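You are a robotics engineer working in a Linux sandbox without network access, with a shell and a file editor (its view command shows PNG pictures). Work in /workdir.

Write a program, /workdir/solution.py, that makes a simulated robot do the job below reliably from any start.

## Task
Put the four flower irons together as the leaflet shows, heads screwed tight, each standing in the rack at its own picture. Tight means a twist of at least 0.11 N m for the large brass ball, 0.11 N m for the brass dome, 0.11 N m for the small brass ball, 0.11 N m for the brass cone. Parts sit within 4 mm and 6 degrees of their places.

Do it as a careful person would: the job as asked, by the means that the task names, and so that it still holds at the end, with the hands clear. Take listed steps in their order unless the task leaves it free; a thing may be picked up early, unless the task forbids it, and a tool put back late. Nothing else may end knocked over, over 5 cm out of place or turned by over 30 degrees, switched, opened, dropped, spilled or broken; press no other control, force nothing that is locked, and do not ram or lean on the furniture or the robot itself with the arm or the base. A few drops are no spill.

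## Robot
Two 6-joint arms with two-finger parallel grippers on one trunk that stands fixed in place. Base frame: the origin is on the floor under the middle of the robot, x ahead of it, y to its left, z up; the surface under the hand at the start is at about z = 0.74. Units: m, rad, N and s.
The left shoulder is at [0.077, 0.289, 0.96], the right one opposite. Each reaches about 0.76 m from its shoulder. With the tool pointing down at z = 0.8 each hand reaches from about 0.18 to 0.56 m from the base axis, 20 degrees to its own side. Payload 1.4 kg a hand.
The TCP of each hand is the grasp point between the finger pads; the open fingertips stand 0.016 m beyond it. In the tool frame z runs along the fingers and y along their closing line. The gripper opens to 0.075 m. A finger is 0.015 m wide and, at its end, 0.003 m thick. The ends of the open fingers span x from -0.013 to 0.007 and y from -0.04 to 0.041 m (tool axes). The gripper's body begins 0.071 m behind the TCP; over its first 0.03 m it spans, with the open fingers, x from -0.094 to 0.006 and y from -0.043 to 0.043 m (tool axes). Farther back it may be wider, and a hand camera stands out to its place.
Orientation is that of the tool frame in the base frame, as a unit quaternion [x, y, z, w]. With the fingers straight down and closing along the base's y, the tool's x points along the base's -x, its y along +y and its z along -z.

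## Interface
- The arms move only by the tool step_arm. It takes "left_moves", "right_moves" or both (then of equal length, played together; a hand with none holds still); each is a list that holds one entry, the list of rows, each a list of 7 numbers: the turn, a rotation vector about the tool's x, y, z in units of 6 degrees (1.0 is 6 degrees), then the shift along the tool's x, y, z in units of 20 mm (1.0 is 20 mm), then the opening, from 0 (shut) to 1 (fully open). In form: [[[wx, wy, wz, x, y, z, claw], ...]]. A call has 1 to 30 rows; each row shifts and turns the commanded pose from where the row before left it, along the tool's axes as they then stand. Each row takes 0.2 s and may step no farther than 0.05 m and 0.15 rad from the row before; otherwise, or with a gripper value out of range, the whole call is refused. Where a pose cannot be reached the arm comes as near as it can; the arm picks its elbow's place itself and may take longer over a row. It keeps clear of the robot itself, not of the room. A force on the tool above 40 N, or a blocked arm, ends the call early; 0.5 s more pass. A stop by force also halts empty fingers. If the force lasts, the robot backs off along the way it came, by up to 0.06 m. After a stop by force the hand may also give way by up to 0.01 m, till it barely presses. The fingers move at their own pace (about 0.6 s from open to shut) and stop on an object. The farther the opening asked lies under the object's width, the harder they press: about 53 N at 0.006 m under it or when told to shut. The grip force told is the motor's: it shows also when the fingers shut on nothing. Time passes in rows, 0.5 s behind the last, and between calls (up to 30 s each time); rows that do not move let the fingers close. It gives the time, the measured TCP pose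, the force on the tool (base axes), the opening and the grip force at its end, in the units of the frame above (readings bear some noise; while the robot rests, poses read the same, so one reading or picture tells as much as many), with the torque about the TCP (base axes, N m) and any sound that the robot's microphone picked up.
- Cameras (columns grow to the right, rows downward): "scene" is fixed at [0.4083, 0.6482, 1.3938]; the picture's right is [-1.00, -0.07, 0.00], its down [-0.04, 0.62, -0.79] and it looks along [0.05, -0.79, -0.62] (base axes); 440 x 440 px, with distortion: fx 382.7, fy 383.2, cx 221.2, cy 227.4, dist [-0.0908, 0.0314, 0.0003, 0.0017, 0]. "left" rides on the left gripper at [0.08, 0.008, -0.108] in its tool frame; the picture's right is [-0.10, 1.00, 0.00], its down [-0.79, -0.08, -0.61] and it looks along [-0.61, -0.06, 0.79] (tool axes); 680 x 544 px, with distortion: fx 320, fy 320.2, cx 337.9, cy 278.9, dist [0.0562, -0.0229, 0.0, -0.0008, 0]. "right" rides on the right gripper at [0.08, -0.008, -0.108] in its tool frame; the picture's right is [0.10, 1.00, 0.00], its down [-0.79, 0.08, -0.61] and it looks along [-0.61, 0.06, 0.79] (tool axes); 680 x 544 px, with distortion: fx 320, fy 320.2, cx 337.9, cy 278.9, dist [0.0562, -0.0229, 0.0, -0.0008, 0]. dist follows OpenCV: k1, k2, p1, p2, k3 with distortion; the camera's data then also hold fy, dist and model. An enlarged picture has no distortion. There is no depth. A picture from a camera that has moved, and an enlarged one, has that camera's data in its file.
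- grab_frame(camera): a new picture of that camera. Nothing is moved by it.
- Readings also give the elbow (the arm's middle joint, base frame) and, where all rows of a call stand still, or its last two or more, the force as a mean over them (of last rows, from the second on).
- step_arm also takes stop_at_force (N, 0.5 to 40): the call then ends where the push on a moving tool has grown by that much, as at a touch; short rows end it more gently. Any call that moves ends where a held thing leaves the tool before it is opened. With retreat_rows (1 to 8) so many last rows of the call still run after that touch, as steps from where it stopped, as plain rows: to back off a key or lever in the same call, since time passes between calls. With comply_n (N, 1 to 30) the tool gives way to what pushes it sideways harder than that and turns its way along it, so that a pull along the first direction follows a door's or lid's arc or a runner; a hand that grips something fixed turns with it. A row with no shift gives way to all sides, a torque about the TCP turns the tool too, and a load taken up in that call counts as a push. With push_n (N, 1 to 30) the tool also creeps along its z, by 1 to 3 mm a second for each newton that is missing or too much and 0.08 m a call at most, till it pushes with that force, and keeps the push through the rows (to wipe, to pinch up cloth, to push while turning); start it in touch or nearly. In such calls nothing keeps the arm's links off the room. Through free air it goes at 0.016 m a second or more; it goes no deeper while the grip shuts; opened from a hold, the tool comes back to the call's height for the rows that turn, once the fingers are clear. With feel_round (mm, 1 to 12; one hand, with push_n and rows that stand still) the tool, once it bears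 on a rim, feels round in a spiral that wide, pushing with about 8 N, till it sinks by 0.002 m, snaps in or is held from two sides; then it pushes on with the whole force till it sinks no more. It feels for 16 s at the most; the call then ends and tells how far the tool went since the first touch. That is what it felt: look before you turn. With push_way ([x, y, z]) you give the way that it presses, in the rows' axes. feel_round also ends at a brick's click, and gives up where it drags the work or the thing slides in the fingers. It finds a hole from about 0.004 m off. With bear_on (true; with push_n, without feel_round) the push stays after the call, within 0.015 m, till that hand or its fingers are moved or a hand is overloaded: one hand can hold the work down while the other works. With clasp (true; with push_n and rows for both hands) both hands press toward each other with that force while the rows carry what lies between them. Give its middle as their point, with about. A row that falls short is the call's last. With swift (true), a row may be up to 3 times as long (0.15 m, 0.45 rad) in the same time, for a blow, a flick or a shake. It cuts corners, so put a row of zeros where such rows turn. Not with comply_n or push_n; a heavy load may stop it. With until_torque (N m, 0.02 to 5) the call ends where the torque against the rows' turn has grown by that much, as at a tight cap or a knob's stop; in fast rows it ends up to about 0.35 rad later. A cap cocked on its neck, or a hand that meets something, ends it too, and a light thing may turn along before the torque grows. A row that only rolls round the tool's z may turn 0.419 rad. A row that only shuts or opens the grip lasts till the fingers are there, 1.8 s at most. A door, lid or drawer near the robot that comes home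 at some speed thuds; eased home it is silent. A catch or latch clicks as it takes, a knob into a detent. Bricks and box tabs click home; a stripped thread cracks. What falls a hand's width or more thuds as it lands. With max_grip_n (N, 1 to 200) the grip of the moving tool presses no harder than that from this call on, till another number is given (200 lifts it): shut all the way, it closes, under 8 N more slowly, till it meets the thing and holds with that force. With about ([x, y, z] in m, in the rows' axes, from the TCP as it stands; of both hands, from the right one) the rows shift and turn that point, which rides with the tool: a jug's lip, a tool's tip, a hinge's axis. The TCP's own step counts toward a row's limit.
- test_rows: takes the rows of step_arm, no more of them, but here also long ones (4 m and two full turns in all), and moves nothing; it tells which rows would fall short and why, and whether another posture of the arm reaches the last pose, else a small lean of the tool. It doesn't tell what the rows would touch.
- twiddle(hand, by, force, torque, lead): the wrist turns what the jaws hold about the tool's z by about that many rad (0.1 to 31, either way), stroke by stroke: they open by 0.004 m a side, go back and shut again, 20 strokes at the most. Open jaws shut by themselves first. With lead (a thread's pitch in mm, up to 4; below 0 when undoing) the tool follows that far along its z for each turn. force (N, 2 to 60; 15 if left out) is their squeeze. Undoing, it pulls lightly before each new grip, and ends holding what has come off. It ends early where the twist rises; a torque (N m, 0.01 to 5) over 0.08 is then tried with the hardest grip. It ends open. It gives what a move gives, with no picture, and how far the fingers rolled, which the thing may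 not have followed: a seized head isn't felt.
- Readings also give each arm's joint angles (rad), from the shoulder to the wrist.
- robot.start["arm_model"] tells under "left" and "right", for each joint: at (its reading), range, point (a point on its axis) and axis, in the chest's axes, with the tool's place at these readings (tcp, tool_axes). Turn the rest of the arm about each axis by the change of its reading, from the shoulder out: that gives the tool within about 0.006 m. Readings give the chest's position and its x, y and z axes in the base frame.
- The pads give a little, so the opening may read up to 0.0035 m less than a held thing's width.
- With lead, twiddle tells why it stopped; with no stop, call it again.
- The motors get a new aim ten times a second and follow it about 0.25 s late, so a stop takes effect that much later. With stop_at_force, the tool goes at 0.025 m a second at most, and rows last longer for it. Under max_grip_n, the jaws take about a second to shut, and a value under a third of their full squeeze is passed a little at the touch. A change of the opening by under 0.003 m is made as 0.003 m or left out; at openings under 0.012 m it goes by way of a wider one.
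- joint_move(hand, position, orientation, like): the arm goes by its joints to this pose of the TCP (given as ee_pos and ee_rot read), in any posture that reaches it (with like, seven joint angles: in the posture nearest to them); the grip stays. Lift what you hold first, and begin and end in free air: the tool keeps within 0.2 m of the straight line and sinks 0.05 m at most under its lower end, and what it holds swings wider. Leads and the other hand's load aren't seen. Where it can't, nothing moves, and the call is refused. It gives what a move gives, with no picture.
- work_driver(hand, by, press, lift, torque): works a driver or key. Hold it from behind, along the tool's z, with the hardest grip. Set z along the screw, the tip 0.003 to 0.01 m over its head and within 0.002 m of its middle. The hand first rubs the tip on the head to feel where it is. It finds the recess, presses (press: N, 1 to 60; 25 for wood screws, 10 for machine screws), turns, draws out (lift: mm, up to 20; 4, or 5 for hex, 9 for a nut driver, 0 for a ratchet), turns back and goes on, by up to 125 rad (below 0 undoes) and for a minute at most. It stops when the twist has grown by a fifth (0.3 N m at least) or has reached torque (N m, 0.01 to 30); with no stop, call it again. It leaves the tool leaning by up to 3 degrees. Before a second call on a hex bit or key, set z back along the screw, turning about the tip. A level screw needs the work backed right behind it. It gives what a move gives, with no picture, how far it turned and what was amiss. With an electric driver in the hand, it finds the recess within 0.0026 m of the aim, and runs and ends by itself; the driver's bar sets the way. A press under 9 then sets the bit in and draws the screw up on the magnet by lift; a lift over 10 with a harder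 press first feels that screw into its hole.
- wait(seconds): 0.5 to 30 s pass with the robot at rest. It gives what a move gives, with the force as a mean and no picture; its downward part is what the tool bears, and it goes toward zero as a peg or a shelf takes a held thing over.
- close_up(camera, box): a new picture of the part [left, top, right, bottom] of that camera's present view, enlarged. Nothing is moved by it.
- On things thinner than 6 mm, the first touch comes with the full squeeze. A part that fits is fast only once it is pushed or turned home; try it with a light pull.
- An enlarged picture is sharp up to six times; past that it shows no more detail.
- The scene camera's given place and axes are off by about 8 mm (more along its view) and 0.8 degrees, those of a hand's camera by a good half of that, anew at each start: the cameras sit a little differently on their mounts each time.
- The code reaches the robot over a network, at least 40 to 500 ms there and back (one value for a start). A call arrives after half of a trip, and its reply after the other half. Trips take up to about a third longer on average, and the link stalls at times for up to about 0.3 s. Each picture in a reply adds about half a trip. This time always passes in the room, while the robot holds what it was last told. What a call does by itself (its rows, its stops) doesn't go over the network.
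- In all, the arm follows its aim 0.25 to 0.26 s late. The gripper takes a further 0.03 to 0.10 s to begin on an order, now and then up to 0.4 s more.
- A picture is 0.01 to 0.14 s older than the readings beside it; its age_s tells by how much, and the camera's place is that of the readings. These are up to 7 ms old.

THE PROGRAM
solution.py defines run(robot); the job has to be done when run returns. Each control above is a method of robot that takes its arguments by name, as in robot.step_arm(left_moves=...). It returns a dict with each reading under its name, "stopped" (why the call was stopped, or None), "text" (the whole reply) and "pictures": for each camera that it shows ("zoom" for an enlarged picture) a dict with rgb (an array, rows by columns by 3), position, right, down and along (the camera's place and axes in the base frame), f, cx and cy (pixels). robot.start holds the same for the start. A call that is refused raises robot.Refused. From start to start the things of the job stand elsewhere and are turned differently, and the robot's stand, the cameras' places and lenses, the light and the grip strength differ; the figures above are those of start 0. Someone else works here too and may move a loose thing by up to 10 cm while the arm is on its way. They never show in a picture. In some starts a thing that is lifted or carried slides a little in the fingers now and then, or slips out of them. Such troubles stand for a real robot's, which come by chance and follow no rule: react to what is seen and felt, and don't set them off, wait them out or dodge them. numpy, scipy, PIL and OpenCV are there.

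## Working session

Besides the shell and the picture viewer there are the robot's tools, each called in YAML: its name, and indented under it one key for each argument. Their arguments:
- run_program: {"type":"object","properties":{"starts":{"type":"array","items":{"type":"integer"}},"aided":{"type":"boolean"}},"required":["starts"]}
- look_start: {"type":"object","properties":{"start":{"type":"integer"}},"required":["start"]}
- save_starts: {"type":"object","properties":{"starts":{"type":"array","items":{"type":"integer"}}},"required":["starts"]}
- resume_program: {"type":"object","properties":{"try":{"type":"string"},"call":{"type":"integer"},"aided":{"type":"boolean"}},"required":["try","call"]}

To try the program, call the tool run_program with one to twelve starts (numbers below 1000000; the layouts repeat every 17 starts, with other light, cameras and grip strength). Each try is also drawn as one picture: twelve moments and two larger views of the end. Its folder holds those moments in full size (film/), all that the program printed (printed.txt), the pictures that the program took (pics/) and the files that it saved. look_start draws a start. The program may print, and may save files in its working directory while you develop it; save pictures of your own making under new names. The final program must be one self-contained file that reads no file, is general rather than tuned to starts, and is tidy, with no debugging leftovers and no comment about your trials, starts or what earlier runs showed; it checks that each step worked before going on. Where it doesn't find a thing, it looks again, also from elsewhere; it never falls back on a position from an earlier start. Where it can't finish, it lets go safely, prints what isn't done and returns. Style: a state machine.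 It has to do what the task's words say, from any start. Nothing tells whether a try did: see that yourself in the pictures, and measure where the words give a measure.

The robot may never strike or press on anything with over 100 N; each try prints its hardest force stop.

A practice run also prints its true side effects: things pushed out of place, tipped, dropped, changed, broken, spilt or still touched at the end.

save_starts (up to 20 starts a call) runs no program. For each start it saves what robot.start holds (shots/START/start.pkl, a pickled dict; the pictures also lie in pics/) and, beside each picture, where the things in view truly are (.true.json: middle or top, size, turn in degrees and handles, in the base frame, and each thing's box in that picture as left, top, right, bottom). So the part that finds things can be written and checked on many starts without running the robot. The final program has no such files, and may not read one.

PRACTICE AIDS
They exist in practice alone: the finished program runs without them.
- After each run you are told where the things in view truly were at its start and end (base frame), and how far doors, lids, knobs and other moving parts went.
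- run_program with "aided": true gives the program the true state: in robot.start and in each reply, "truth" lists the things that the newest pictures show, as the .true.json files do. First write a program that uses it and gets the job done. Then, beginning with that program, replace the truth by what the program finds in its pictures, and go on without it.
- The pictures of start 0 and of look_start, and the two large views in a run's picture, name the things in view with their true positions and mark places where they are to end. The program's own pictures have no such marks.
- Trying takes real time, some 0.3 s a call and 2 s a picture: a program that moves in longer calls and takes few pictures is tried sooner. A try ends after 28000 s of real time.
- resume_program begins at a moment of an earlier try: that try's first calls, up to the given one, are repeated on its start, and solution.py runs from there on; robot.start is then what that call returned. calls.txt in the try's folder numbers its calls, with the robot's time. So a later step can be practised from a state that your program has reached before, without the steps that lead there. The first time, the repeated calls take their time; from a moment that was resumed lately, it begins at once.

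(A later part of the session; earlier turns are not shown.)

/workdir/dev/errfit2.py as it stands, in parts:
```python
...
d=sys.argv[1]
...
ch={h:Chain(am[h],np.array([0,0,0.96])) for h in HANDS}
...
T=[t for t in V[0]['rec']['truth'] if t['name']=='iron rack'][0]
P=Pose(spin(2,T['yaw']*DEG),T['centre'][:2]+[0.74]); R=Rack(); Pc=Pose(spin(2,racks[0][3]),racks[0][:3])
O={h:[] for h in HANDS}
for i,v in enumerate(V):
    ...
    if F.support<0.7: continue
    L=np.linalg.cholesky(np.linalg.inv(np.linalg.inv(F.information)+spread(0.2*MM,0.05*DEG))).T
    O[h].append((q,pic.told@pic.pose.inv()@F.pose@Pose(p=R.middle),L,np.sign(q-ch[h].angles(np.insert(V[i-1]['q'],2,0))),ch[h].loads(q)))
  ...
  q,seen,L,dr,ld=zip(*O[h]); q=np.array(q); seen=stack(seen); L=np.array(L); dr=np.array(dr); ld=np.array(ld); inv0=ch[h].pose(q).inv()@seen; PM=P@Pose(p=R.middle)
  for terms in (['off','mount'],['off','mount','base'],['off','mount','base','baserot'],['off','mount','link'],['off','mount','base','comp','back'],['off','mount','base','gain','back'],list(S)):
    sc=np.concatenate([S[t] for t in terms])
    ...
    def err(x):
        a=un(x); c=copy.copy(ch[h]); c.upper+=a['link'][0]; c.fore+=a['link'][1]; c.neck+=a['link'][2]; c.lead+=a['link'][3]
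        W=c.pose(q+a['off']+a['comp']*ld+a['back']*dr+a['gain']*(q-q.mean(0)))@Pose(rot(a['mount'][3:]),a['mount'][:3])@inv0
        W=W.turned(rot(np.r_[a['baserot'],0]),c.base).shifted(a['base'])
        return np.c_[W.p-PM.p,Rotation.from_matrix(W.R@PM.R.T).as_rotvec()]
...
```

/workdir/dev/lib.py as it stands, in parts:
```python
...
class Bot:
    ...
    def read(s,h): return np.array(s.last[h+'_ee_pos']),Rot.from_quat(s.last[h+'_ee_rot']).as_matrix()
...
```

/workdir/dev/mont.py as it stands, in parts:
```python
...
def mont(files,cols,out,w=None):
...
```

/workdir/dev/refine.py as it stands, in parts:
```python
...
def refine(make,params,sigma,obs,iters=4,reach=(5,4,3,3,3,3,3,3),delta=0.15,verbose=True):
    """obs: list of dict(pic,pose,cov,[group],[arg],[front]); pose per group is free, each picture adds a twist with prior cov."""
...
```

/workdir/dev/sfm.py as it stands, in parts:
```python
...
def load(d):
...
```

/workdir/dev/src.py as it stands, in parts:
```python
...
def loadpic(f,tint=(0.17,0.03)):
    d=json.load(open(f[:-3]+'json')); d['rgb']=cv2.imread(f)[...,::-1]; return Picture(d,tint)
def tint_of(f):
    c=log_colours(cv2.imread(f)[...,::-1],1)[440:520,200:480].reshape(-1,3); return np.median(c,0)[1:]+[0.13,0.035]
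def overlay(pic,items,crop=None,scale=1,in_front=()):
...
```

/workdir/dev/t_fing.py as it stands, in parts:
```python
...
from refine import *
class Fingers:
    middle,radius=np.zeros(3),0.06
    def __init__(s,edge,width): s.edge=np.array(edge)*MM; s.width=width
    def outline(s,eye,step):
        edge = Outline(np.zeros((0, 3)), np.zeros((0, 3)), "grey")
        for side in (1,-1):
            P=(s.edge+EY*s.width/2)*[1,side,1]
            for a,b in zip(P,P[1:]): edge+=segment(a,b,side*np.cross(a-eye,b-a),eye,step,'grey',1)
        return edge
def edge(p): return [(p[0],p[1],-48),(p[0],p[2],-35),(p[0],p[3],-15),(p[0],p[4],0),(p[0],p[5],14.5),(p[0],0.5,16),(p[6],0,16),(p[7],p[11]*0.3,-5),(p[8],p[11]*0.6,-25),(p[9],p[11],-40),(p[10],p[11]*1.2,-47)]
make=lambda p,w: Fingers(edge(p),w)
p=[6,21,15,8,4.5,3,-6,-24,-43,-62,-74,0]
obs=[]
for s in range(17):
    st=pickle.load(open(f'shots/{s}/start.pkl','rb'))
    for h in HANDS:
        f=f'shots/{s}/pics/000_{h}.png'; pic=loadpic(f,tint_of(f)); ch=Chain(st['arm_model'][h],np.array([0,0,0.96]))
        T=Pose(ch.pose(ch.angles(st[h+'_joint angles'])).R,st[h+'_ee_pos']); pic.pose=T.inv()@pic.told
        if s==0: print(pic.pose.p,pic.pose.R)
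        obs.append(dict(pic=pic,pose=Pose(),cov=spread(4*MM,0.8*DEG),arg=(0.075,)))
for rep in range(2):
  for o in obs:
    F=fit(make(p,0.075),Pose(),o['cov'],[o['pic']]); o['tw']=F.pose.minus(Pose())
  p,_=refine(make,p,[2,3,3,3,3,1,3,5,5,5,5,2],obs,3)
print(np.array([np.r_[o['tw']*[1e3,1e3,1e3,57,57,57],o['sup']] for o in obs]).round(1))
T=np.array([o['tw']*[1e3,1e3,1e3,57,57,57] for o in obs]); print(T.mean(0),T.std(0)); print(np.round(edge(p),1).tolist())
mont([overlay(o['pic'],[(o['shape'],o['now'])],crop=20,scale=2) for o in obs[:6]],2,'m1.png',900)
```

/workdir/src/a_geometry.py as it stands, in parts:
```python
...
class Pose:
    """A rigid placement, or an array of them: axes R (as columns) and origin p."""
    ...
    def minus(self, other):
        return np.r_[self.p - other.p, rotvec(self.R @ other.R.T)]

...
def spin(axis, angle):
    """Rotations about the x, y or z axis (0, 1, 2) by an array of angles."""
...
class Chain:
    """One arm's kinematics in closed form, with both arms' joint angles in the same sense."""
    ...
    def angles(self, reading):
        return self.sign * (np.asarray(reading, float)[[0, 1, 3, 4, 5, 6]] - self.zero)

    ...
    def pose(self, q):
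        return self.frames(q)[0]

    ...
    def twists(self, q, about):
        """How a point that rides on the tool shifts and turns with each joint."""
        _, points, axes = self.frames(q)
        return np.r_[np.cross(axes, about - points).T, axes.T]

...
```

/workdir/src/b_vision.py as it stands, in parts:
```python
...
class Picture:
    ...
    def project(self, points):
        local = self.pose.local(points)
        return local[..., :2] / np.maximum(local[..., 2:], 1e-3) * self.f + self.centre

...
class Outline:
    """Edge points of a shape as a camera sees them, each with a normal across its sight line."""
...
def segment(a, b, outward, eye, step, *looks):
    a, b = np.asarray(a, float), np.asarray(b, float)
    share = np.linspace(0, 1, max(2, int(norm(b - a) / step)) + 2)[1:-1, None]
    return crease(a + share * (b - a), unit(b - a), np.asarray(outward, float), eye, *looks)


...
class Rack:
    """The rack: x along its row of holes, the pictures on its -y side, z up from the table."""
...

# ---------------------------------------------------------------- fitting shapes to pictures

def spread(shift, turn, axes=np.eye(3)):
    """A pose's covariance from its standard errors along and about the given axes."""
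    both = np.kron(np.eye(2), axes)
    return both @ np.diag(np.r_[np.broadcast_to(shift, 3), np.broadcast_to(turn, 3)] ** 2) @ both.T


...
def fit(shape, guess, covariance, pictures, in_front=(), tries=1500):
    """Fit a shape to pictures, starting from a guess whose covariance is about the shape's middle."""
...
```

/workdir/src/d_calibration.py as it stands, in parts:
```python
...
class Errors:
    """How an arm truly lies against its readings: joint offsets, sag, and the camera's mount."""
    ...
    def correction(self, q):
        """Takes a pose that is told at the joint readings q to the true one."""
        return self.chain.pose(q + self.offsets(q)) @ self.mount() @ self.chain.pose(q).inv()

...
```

View /workdir/m1.png

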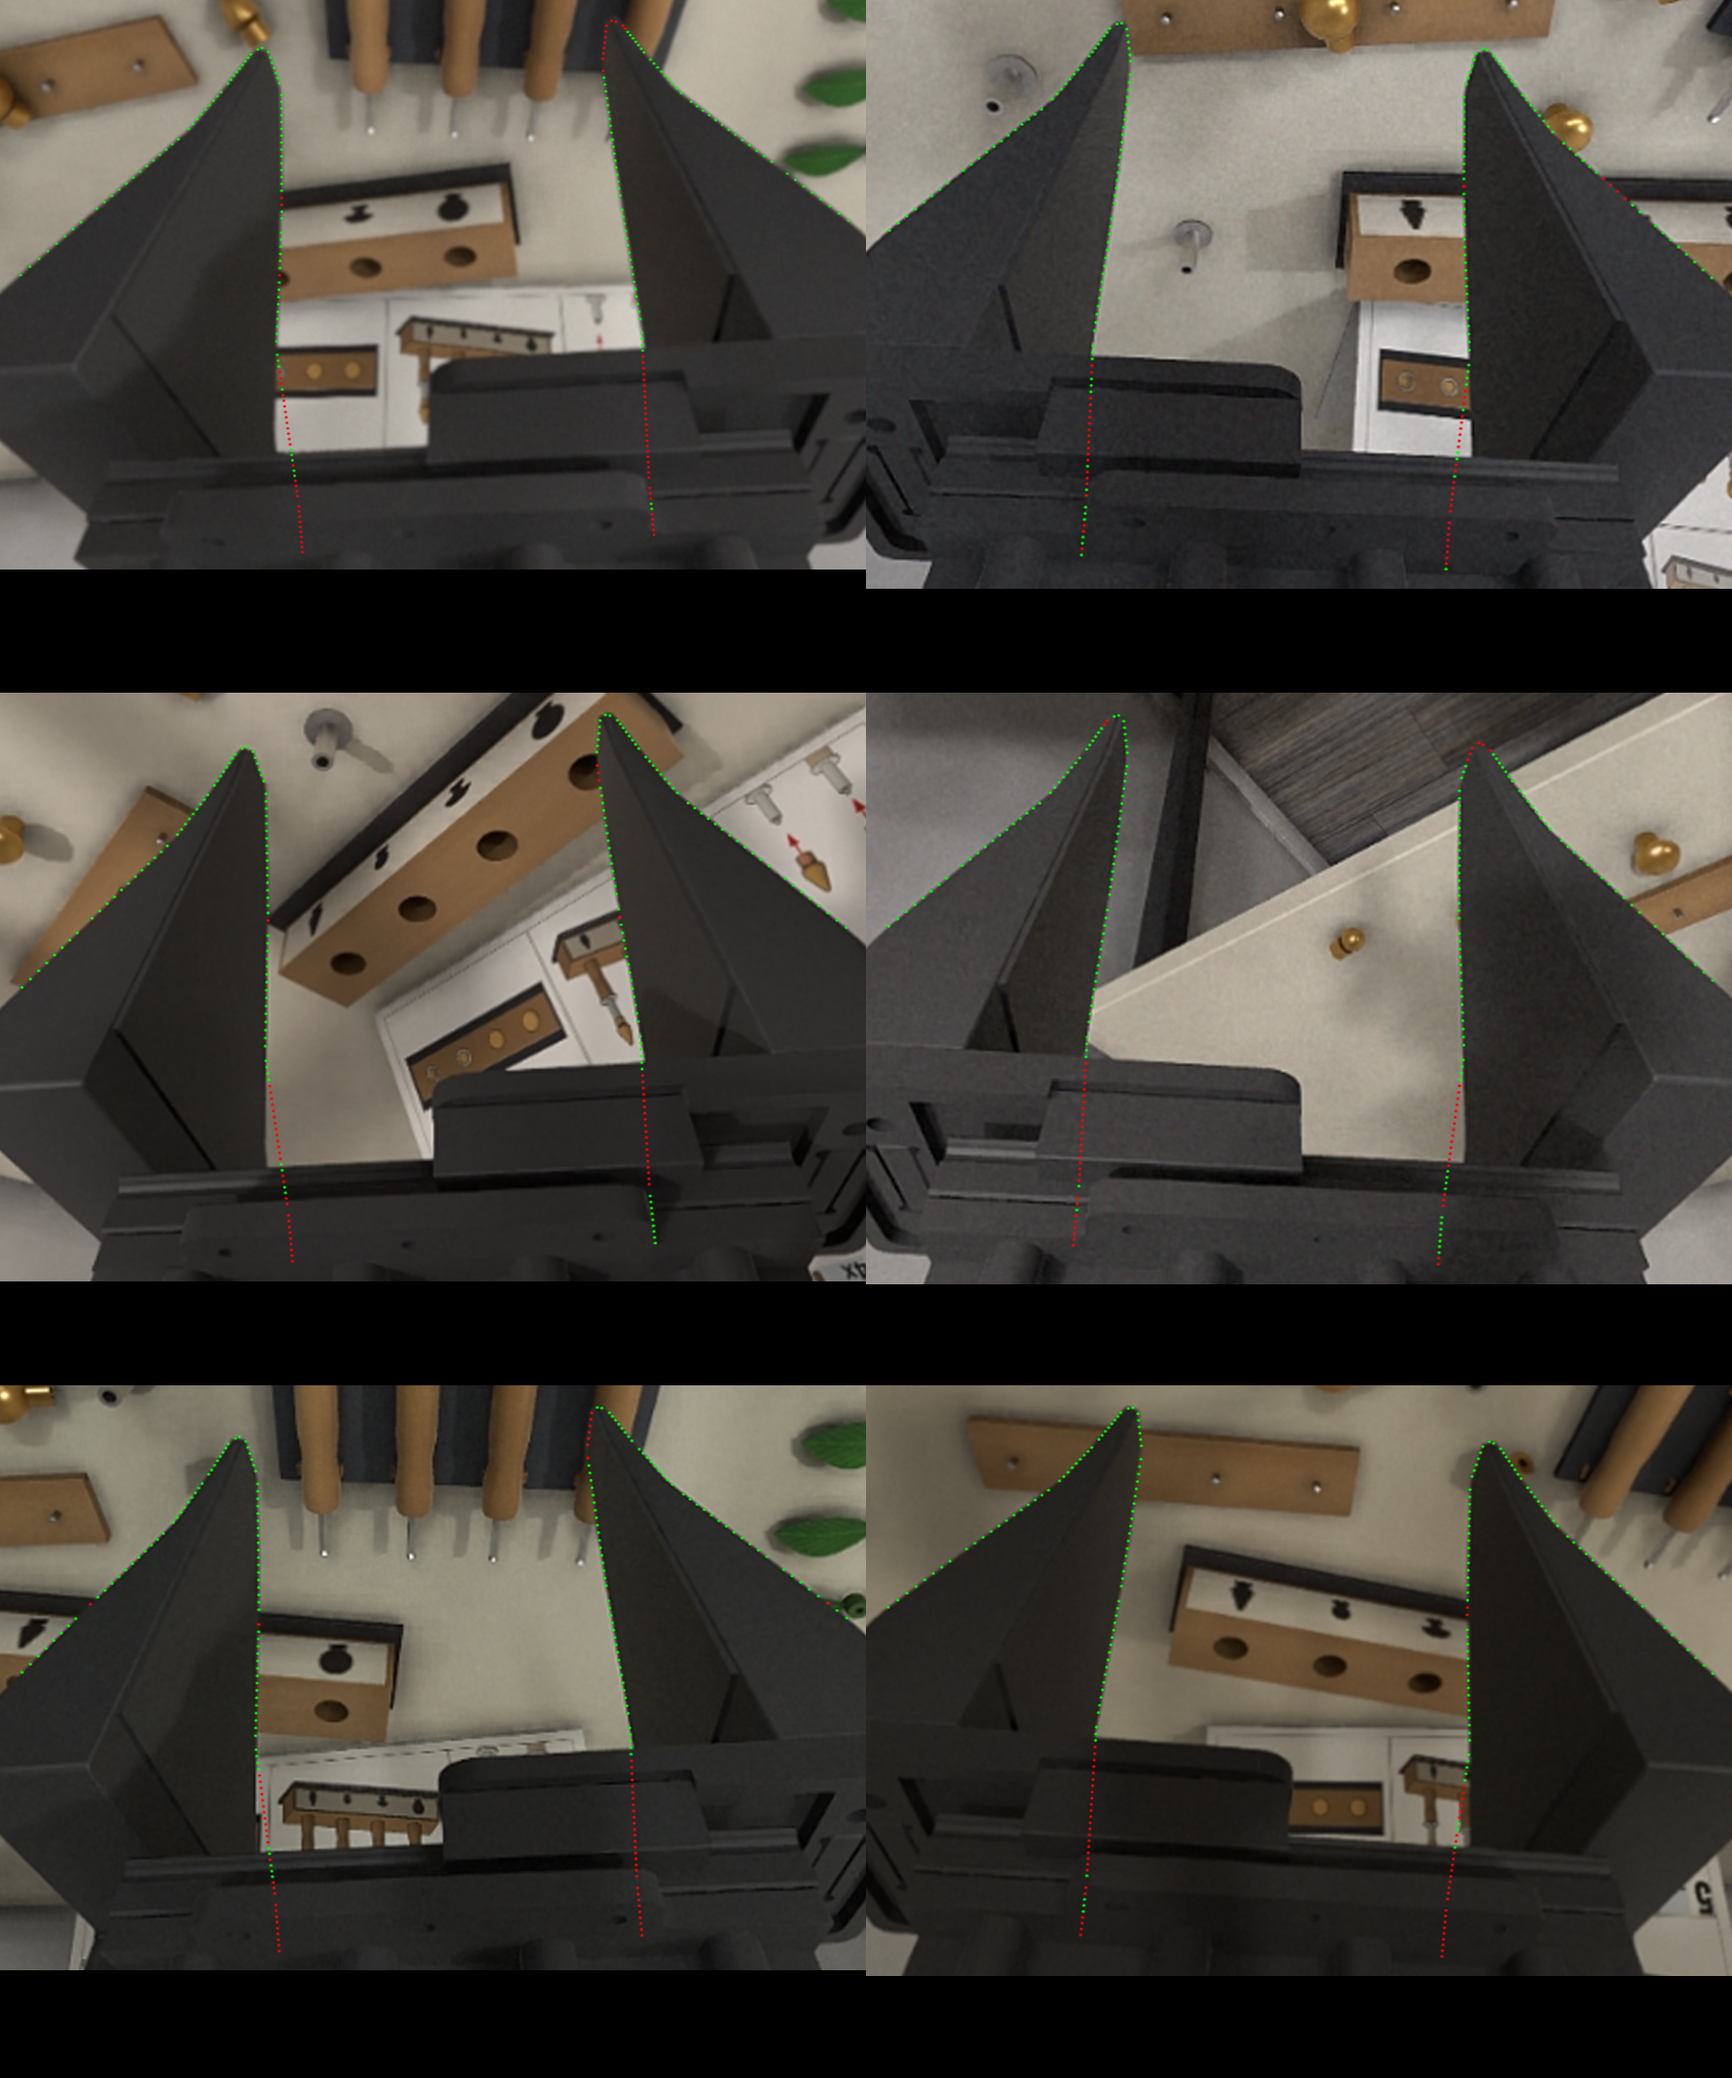

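```bash
cd /workdir && cat >> src/b_vision.py <<'EOF'
EOF
python3 - <<'EOF'
s=open('/workdir/src/b_vision.py').read()
new='''class Fingers:
    """Both fingers at an opening, in the tool's frame, as the hand's own camera sees them."""

    EDGE = MM * np.array([(7, 21.7, -48), (7, 16.6, -35), (7, 8.3, -15), (7, 5.2, 0), (7, 3, 14.5), (7, 0.5, 16),
                          (-4.3, 0, 16), (-28.6, 1.6, -5), (-47.4, 3.2, -25), (-60, 3.9, -29.5)])
    middle, radius = np.zeros(3), 0.06

    def __init__(self, width):
        self.edges = [(self.EDGE + EY * width / 2) * [1, side, 1] for side in (1, -1)]

    def outline(self, eye, step):
        edge = Outline(np.zeros((0, 3)), np.zeros((0, 3)), "grey")
        for side, points in zip((1, -1), self.edges):
            for a, b in zip(points, points[1:]):
                edge += segment(a, b, side * np.cross(a - eye, b - a), eye, step, "grey", 1)
        return edge

    def shadow(self, picture, tool):
        """The pixels of a picture that the fingers and their rail hide."""
        rail = MM * np.array([(7, -70, -53), (7, 70, -53), (7, 70, -110), (7, -70, -110)])
        mask = np.zeros(picture.hidden.shape, np.uint8)
        for corners in [rail] + [np.r_[edge, edge[:1] * [1, 1, 1.3] - 0.05 * EX, edge[:1] * [1, 1.1, 1.2]]
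                                 for edge in self.edges]:
            polygon = [np.rint(picture.project(tool.at(corners))).astype(np.int32)]
            cv2.fillPoly(mask, polygon, 1)
            cv2.polylines(mask, polygon, True, 1, int(4 + 0.006 * picture.f))
        return mask


# ---------------------------------------------------------------- fitting shapes to pictures
'''
s=s.replace('# ---------------------------------------------------------------- fitting shapes to pictures\n',new)
open('/workdir/src/b_vision.py','w').write(s)
s=open('/workdir/dev/errfit2.py').read()
s=s.replace("O={h:[] for h in HANDS}","""O={h:[] for h in HANDS}; FM={}
st=pickle.load(open('shots/%s/start.pkl'%d.split('start')[-1],'rb'))
for h in HANDS:
    f=d+f'/pics/000_{h}.png'; pic=loadpic(f,tint_of(f)); T=Pose(ch[h].pose(ch[h].angles(st[h+'_joint angles'])).R,st[h+'_ee_pos']); pic.pose=T.inv()@pic.told
    F=fit(Fingers(0.075),Pose(),spread(4*MM,0.5*DEG),[pic]); FM[h]=F.pose.inv(); print(h,'finger mount',FM[h].minus(Pose())*[1e3,1e3,1e3,57,57,57],F.support)""")
s=s.replace("for terms in (['off','mount'],['off','mount','base'],['off','mount','base','baserot'],['off','mount','link'],['off','mount','base','comp','back'],['off','mount','base','gain','back'],list(S)):","for terms in (['off','mount','base'],['off','mrot','base'],['off','mount','base','comp'],['off','mrot','base','comp'],['off','mrot','base','comp','baserot'],['off','mrot','base','comp','back'],['off','mrot','base','gain','comp','back']):")
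s=s.replace("S=dict(","S=dict(mrot=[DEG]*3,").replace("@Pose(rot(a['mount'][3:]),a['mount'][:3])@inv0","@Pose(rot(a['mount'][3:]+a['mrot']),a['mount'][:3])@FM[h]@inv0")
s=s.replace("L=np.linalg.cholesky(np.linalg.inv(np.linalg.inv(F.information)+spread(0.2*MM,0.05*DEG))).T","J=ch[h].twists(q,F.pose.at(R.middle)); L=np.linalg.cholesky(np.linalg.inv(np.linalg.inv(F.information)+J@J.T*0.001**2+spread(0.2*MM,0.05*DEG))).T")
open('/workdir/dev/errfit3.py','w').write(s)
EOF
python3 dev/errfit3.py runs/006_start0 & python3 dev/errfit3.py runs/006_start5 > /tmp/o5; wait; cat /tmp/o5
```

```text
left finger mount [-7.05  6.15  2.86 -0.62  0.63 -0.61] 0.8586956521739131
right finger mount [ 0.41 -4.55 -3.86  0.31  0.5   0.82] 0.9226190476190477
left 36 cost 104 [1.21 1.24 1.22 0.19 0.33 0.21] off[-0.1 0.8 0.5 -1.2 -1.1 1.1] mount[ 0.7 -0.1 -3.7 0.3 -0.7 1.1] base[-1.7 -1.3 8.6]
left 36 cost 117 [1.31 1.59 1.17 0.28 0.35 0.31] off[-0.2 1.1 0.5 -1.6 -1.  0.6] mrot[ 0.3 -0.6 1.6] base[-3.9 1.3 12.7]
left 36 cost 102 [1.21 1.42 1.16 0.19 0.29 0.22] off[-0.2 0.3 0.5 -1.1 -1.1 1.1] mount[ 0.6 -0.2 -4.5 0.3 -0.7 1.1] base[-0.9 -1.7 5.9] comp[-0.  0. -0.  0.2 -0.2 -0.1]
left 36 cost 112 [1.17 1.53 1.06 0.26 0.39 0.31] off[-0.2 1.  0.4 -1.5 -1.  0.8] mrot[ 0.3 -0.7 1.5] base[-4.  0.9 12. ] comp[ 0.  0. -0.  0.5 0.5 -0.1]
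left 36 cost 100 [1.11 1.78 0.91 0.25 0.52 0.3 ] off[-0.5 2.  0.2 -1.4 -0.9 0.8] mrot[ 0.4 -0.6 1. ] base[-4.2 2.9 8.2] comp[-0. -0.  0.  0.2 1.3 -0.1] baserot[-0. -1.3]
left 36 cost 109 [1.16 1.26 0.76 0.24 0.42 0.27] off[-0.1 1.  0.5 -1.4 -1.  0.6] mrot[ 0.3 -0.7 1.6] base[-4.5 0.9 12.1] comp[ 0.  0. -0.1 0.4 0.4 -0.1] back[-0. -0.  0.1 0.  0.  0. ]
left 36 cost 90 [1.09 0.93 0.79 0.18 0.3  0.22] off[-0.1 -0.5 0.6 -1.1 -1.  0.2] mrot[ 0.2 -0.7 2. ] base[-2. -0.1 10.3] gain[0.6 0.3 0.7 0.5 0. 0.1] comp[ 0.  0.1 -0.  0.4 0.1 0.1] back[-0. -0. 0. 0. -0. -0.]
right 35 cost 83 [0.78 1.14 0.74 0.2  0.6  0.28] off[-0.  0.5 0.6 1.3 1.5 1.9] mount[-0.7 2.5 -3.9 -0.4 -0.4 1.3] base[5.4 1.4 2.9]
right 35 cost 95 [0.77 1.39 0.79 0.16 0.66 0.3 ] off[0. 0.5 0.9 1. 1.5 4.9] mrot[-0.4 -0.4 -1.7] base[4.1 0.8 7.1]
right 35 cost 80 [0.84 1.38 0.71 0.18 0.56 0.25] off[-0. -0.3 0.6 1.5 1.5 1.9] mount[-0.6 2.6 -4. -0.4 -0.5 1.3] base[6.6 2.3 0.9] comp[0. 0. 0. 0.1 0.3 0. ]
right 35 cost 87 [0.82 1.31 0.67 0.13 0.58 0.28] off[-0. -0.  0.6 1.2 1.5 4.9] mrot[-0.4 -0.5 -1.7] base[5.3 1.6 6.3] comp[0. 0. 0.1 0.4 1.2 0. ]
right 35 cost 82 [0.91 1.37 0.45 0.15 0.62 0.27] off[0.1 0.3 0.7 1.1 1.4 4.7] mrot[-0.5 -0.5 -1.3] base[4.7 1.1 4.4] comp[0. 0. 0. 0.3 1.3 0. ] baserot[-0.2 -0.5]
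right 35 cost 81 [0.59 0.83 0.77 0.13 0.56 0.27] off[0. 0.6 0.3 1.1 1.5 4.9] mrot[-0.4 -0.5 -1.7] base[4.1 0.7 7.9] comp[-0.  0.  0.  0.3 1. -0. ] back[-0.1 -0.  0.  0. -0. -0. ]
right 35 cost 74 [0.76 0.71 0.78 0.13 0.53 0.24] off[ 0. -0.2 0.9 1.1 1.5 5.3] mrot[-0.4 -0.6 -2.1] base[6.1 1.7 6.4] gain[ 0.4 0.2 0.2 0.4 -0.3 0.1] comp[0. 0. 0. 0.5 0.1 0.1] back[-0.1 -0. -0. -0. -0.1 -0.1]
left finger mount [ 5.59 -2.39 -3.83 -0.17  0.66 -0.37] 0.9337349397590361
right finger mount [-0.38 -2.12  1.34  0.36  0.91  0.31] 0.9261363636363636
left 33 cost 97 [0.92 1.06 1.28 0.2  0.5  0.23] off[ 0.2 1.3 0.4 1.5 -1.2 1.4] mount[-1.5 -0.2 -2.3 -0.2 -0.5 1.5] base[ 7.1 -4.6 8.1]
left 33 cost 107 [1.12 1.29 1.33 0.3  0.57 0.23] off[ 0.2 1.4 0.4 1.3 -1.3 1.2] mrot[-0.2 -0.6 1.7] base[ 6.3 -4.9 11.3]
left 33 cost 91 [0.86 0.89 1.18 0.24 0.42 0.24] off[ 0.2 0.4 0.2 1.7 -1.2 1.4] mount[-1.5 -0.2 -2.6 -0.2 -0.5 1.5] base[ 8.2 -5.  4.6] comp[-0.  0.1 0.  0.5 -0. -0.2]
left 33 cost 98 [0.99 1.04 1.07 0.26 0.42 0.17] off[ 0.2 0.6 0.5 1.5 -1.2 1.1] mrot[-0.2 -0.7 1.8] base[ 7.7 -5.5 8.6] comp[-0.  0. -0.  0.7 0.7 -0.1]
left 33 cost 75 [0.88 1.18 0.66 0.25 0.51 0.17] off[ 0.  1.1 0.3 1.6 -0.9 1.5] mrot[ 0. -0.7 1. ] base[ 7.1 -3.8 6.1] comp[-0.  0.  0.  0.3 1. -0.1] baserot[ 0.5 -0.9]
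left 33 cost 95 [1.02 0.99 0.87 0.26 0.48 0.19] off[ 0.2 0.5 0.6 1.5 -1.2 1.1] mrot[-0.2 -0.7 1.8] base[ 7.3 -5.4 8.7] comp[-0.  0.1 -0.1 0.7 0.6 -0.1] back[-0. -0.1 0. -0. -0.  0. ]
left 33 cost 88 [0.84 1.09 0.94 0.23 0.48 0.18] off[ 0.2 -0.  0.5 1.5 -1.3 1. ] mrot[-0.2 -0.7 1.9] base[ 8.6 -6.  8.5] gain[0.3 0.3 0.4 0.3 0. 0.1] comp[0. 0.1 0. 0.6 0.3 0.1] back[-0. -0.1 -0. -0. -0. -0. ]
right 33 cost 73 [1.04 0.87 0.54 0.12 0.5  0.16] off[ 0.7 1.3 -0.4 -2.7 1.8 -0.9] mount[ 1.2 -0.7 -5.2 -0.4 -0.6 -0.8] base[-9.5 1.6 6.4]
right 33 cost 101 [1.   1.42 0.91 0.2  0.52 0.2 ] off[ 0.7 1.2 -0.1 -3.  1.8 -1.4] mrot[-0.4 -0.4 -0.5] base[-12.2 -0.2 10.7]
right 33 cost 72 [1.   0.85 0.48 0.15 0.48 0.16] off[ 0.7 0.9 -0.3 -2.6 1.8 -0.9] mount[ 1.3 -0.7 -4.8 -0.4 -0.6 -0.8] base[-8.9 2.  5.6] comp[-0.  0. -0.  0.2 0.3 -0.1]
right 33 cost 91 [0.71 0.92 0.47 0.24 0.57 0.21] off[ 0.7 0.8 -0.5 -2.8 1.7 -1.5] mrot[-0.4 -0.5 -0.3] base[-11.4  0.1  9.2] comp[-0.  0.  0.  0.6 1.3 -0.1]
right 33 cost 87 [0.84 1.1  0.54 0.23 0.5  0.21] off[ 0.8 1.5 -0.6 -2.9 1.7 -1.6] mrot[-0.4 -0.5 -0. ] base[-11.9 -0.9  7.9] comp[-0.  0.  0.  0.6 1.7 -0.1] baserot[ 0.1 -0.7]
right 33 cost 89 [0.82 0.92 0.39 0.25 0.62 0.17] off[ 0.7 0.9 -0.5 -2.9 1.7 -1.5] mrot[-0.4 -0.4 -0.3] base[-11.6 -0.4  9.7] comp[-0.  0.  0.  0.6 1.1 -0.1] back[-0. -0. 0. 0. -0. -0.]
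right 33 cost 76 [0.64 0.88 0.63 0.21 0.57 0.15] off[ 0.7 0.3 -0.1 -2.7 1.7 -1. ] mrot[-0.3 -0.5 -0.8] base[-9.9 0.4 8.4] gain[ 0.4 0.4 0.5 0.5 -0.4 0.1] comp[ 0.  0.1 -0.  0.7 -0.1 0. ] back[-0.1 -0. -0. -0. -0. -0. ]
```

```bash
cd /workdir && cat > dev/t_rack2.py <<'EOF'
import sys,time; sys.path.insert(0,'/workdir/dev')
from refine import *
def make(p):
    r=Rack(); r.HALF=np.array(p[:2])*MM; r.TOP=p[2]*MM; r.PLATE_HALF=np.array(p[3:5])*MM; r.PLATE_TOP=p[5]*MM; r.HOLES_X=np.array([-1.5,-.5,.5,1.5])*p[6]*MM; r.HOLE_RADIUS=p[7]*MM; return r
p=[145,30,48,150,45,6,70,12]; obs=[]
for d in ('runs/006_start0','runs/006_start5'):
    V,am=pickle.load(open(d+'/sfm.pkl','rb'))[:2]
    ch={h:Chain(am[h],np.array([0,0,0.96])) for h in HANDS}
    vals,racks=pickle.load(open(d+'/cal.pkl','rb')); Pc=Pose(spin(2,racks[0][3]),racks[0][:3])
    for i,v in enumerate(V[::2]):
        h=v['h']; er=Errors(ch[h]); er.values=vals[h]
        pic=loadpic(v['f'],tint_of(v['f'])); q=ch[h].angles(np.insert(v['q'],2,0)); C=er.correction(q); pic.pose=C@pic.told
        f=d+f'/pics/000_{h}.png'
        pic.hidden=Fingers(0.08).shadow(pic,C@ch[h].pose(q))
        F=fit(make(p),Pc,spread(2*MM,0.7*DEG),[pic],tries=500); pic._fields={}
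        if F.support>0.7: obs.append(dict(pic=pic,pose=F.pose,cov=spread(5*MM,2*DEG)))
p,_=refine(make,p,[2,2,2,0.001,2,2,1,1],obs,4,delta=0.4)
mont([overlay(o['pic'],[(o['shape'],o['now'])],crop=20,scale=3) for o in obs[::12]],2,'m1.png',900)
EOF
time python3 dev/t_rack2.py
```

```text
0 sup 0.93 [145.3, 29.95, 46.23, 150.0, 44.73, 5.46, 70.25, 11.79]
1 sup 0.95 [145.3, 29.96, 46.1, 150.0, 44.73, 5.34, 70.25, 11.78]
2 sup 0.95 [145.3, 29.96, 46.09, 150.0, 44.73, 5.33, 70.25, 11.78]
3 sup 0.95 [145.3, 29.95, 46.08, 150.0, 44.74, 5.32, 70.25, 11.78]
sd [0.06, 0.04, 0.08, 0.0, 0.05, 0.14, 0.04, 0.02]
real	0m20.556s
user	0m31.480s
sys	0m1.121s
```

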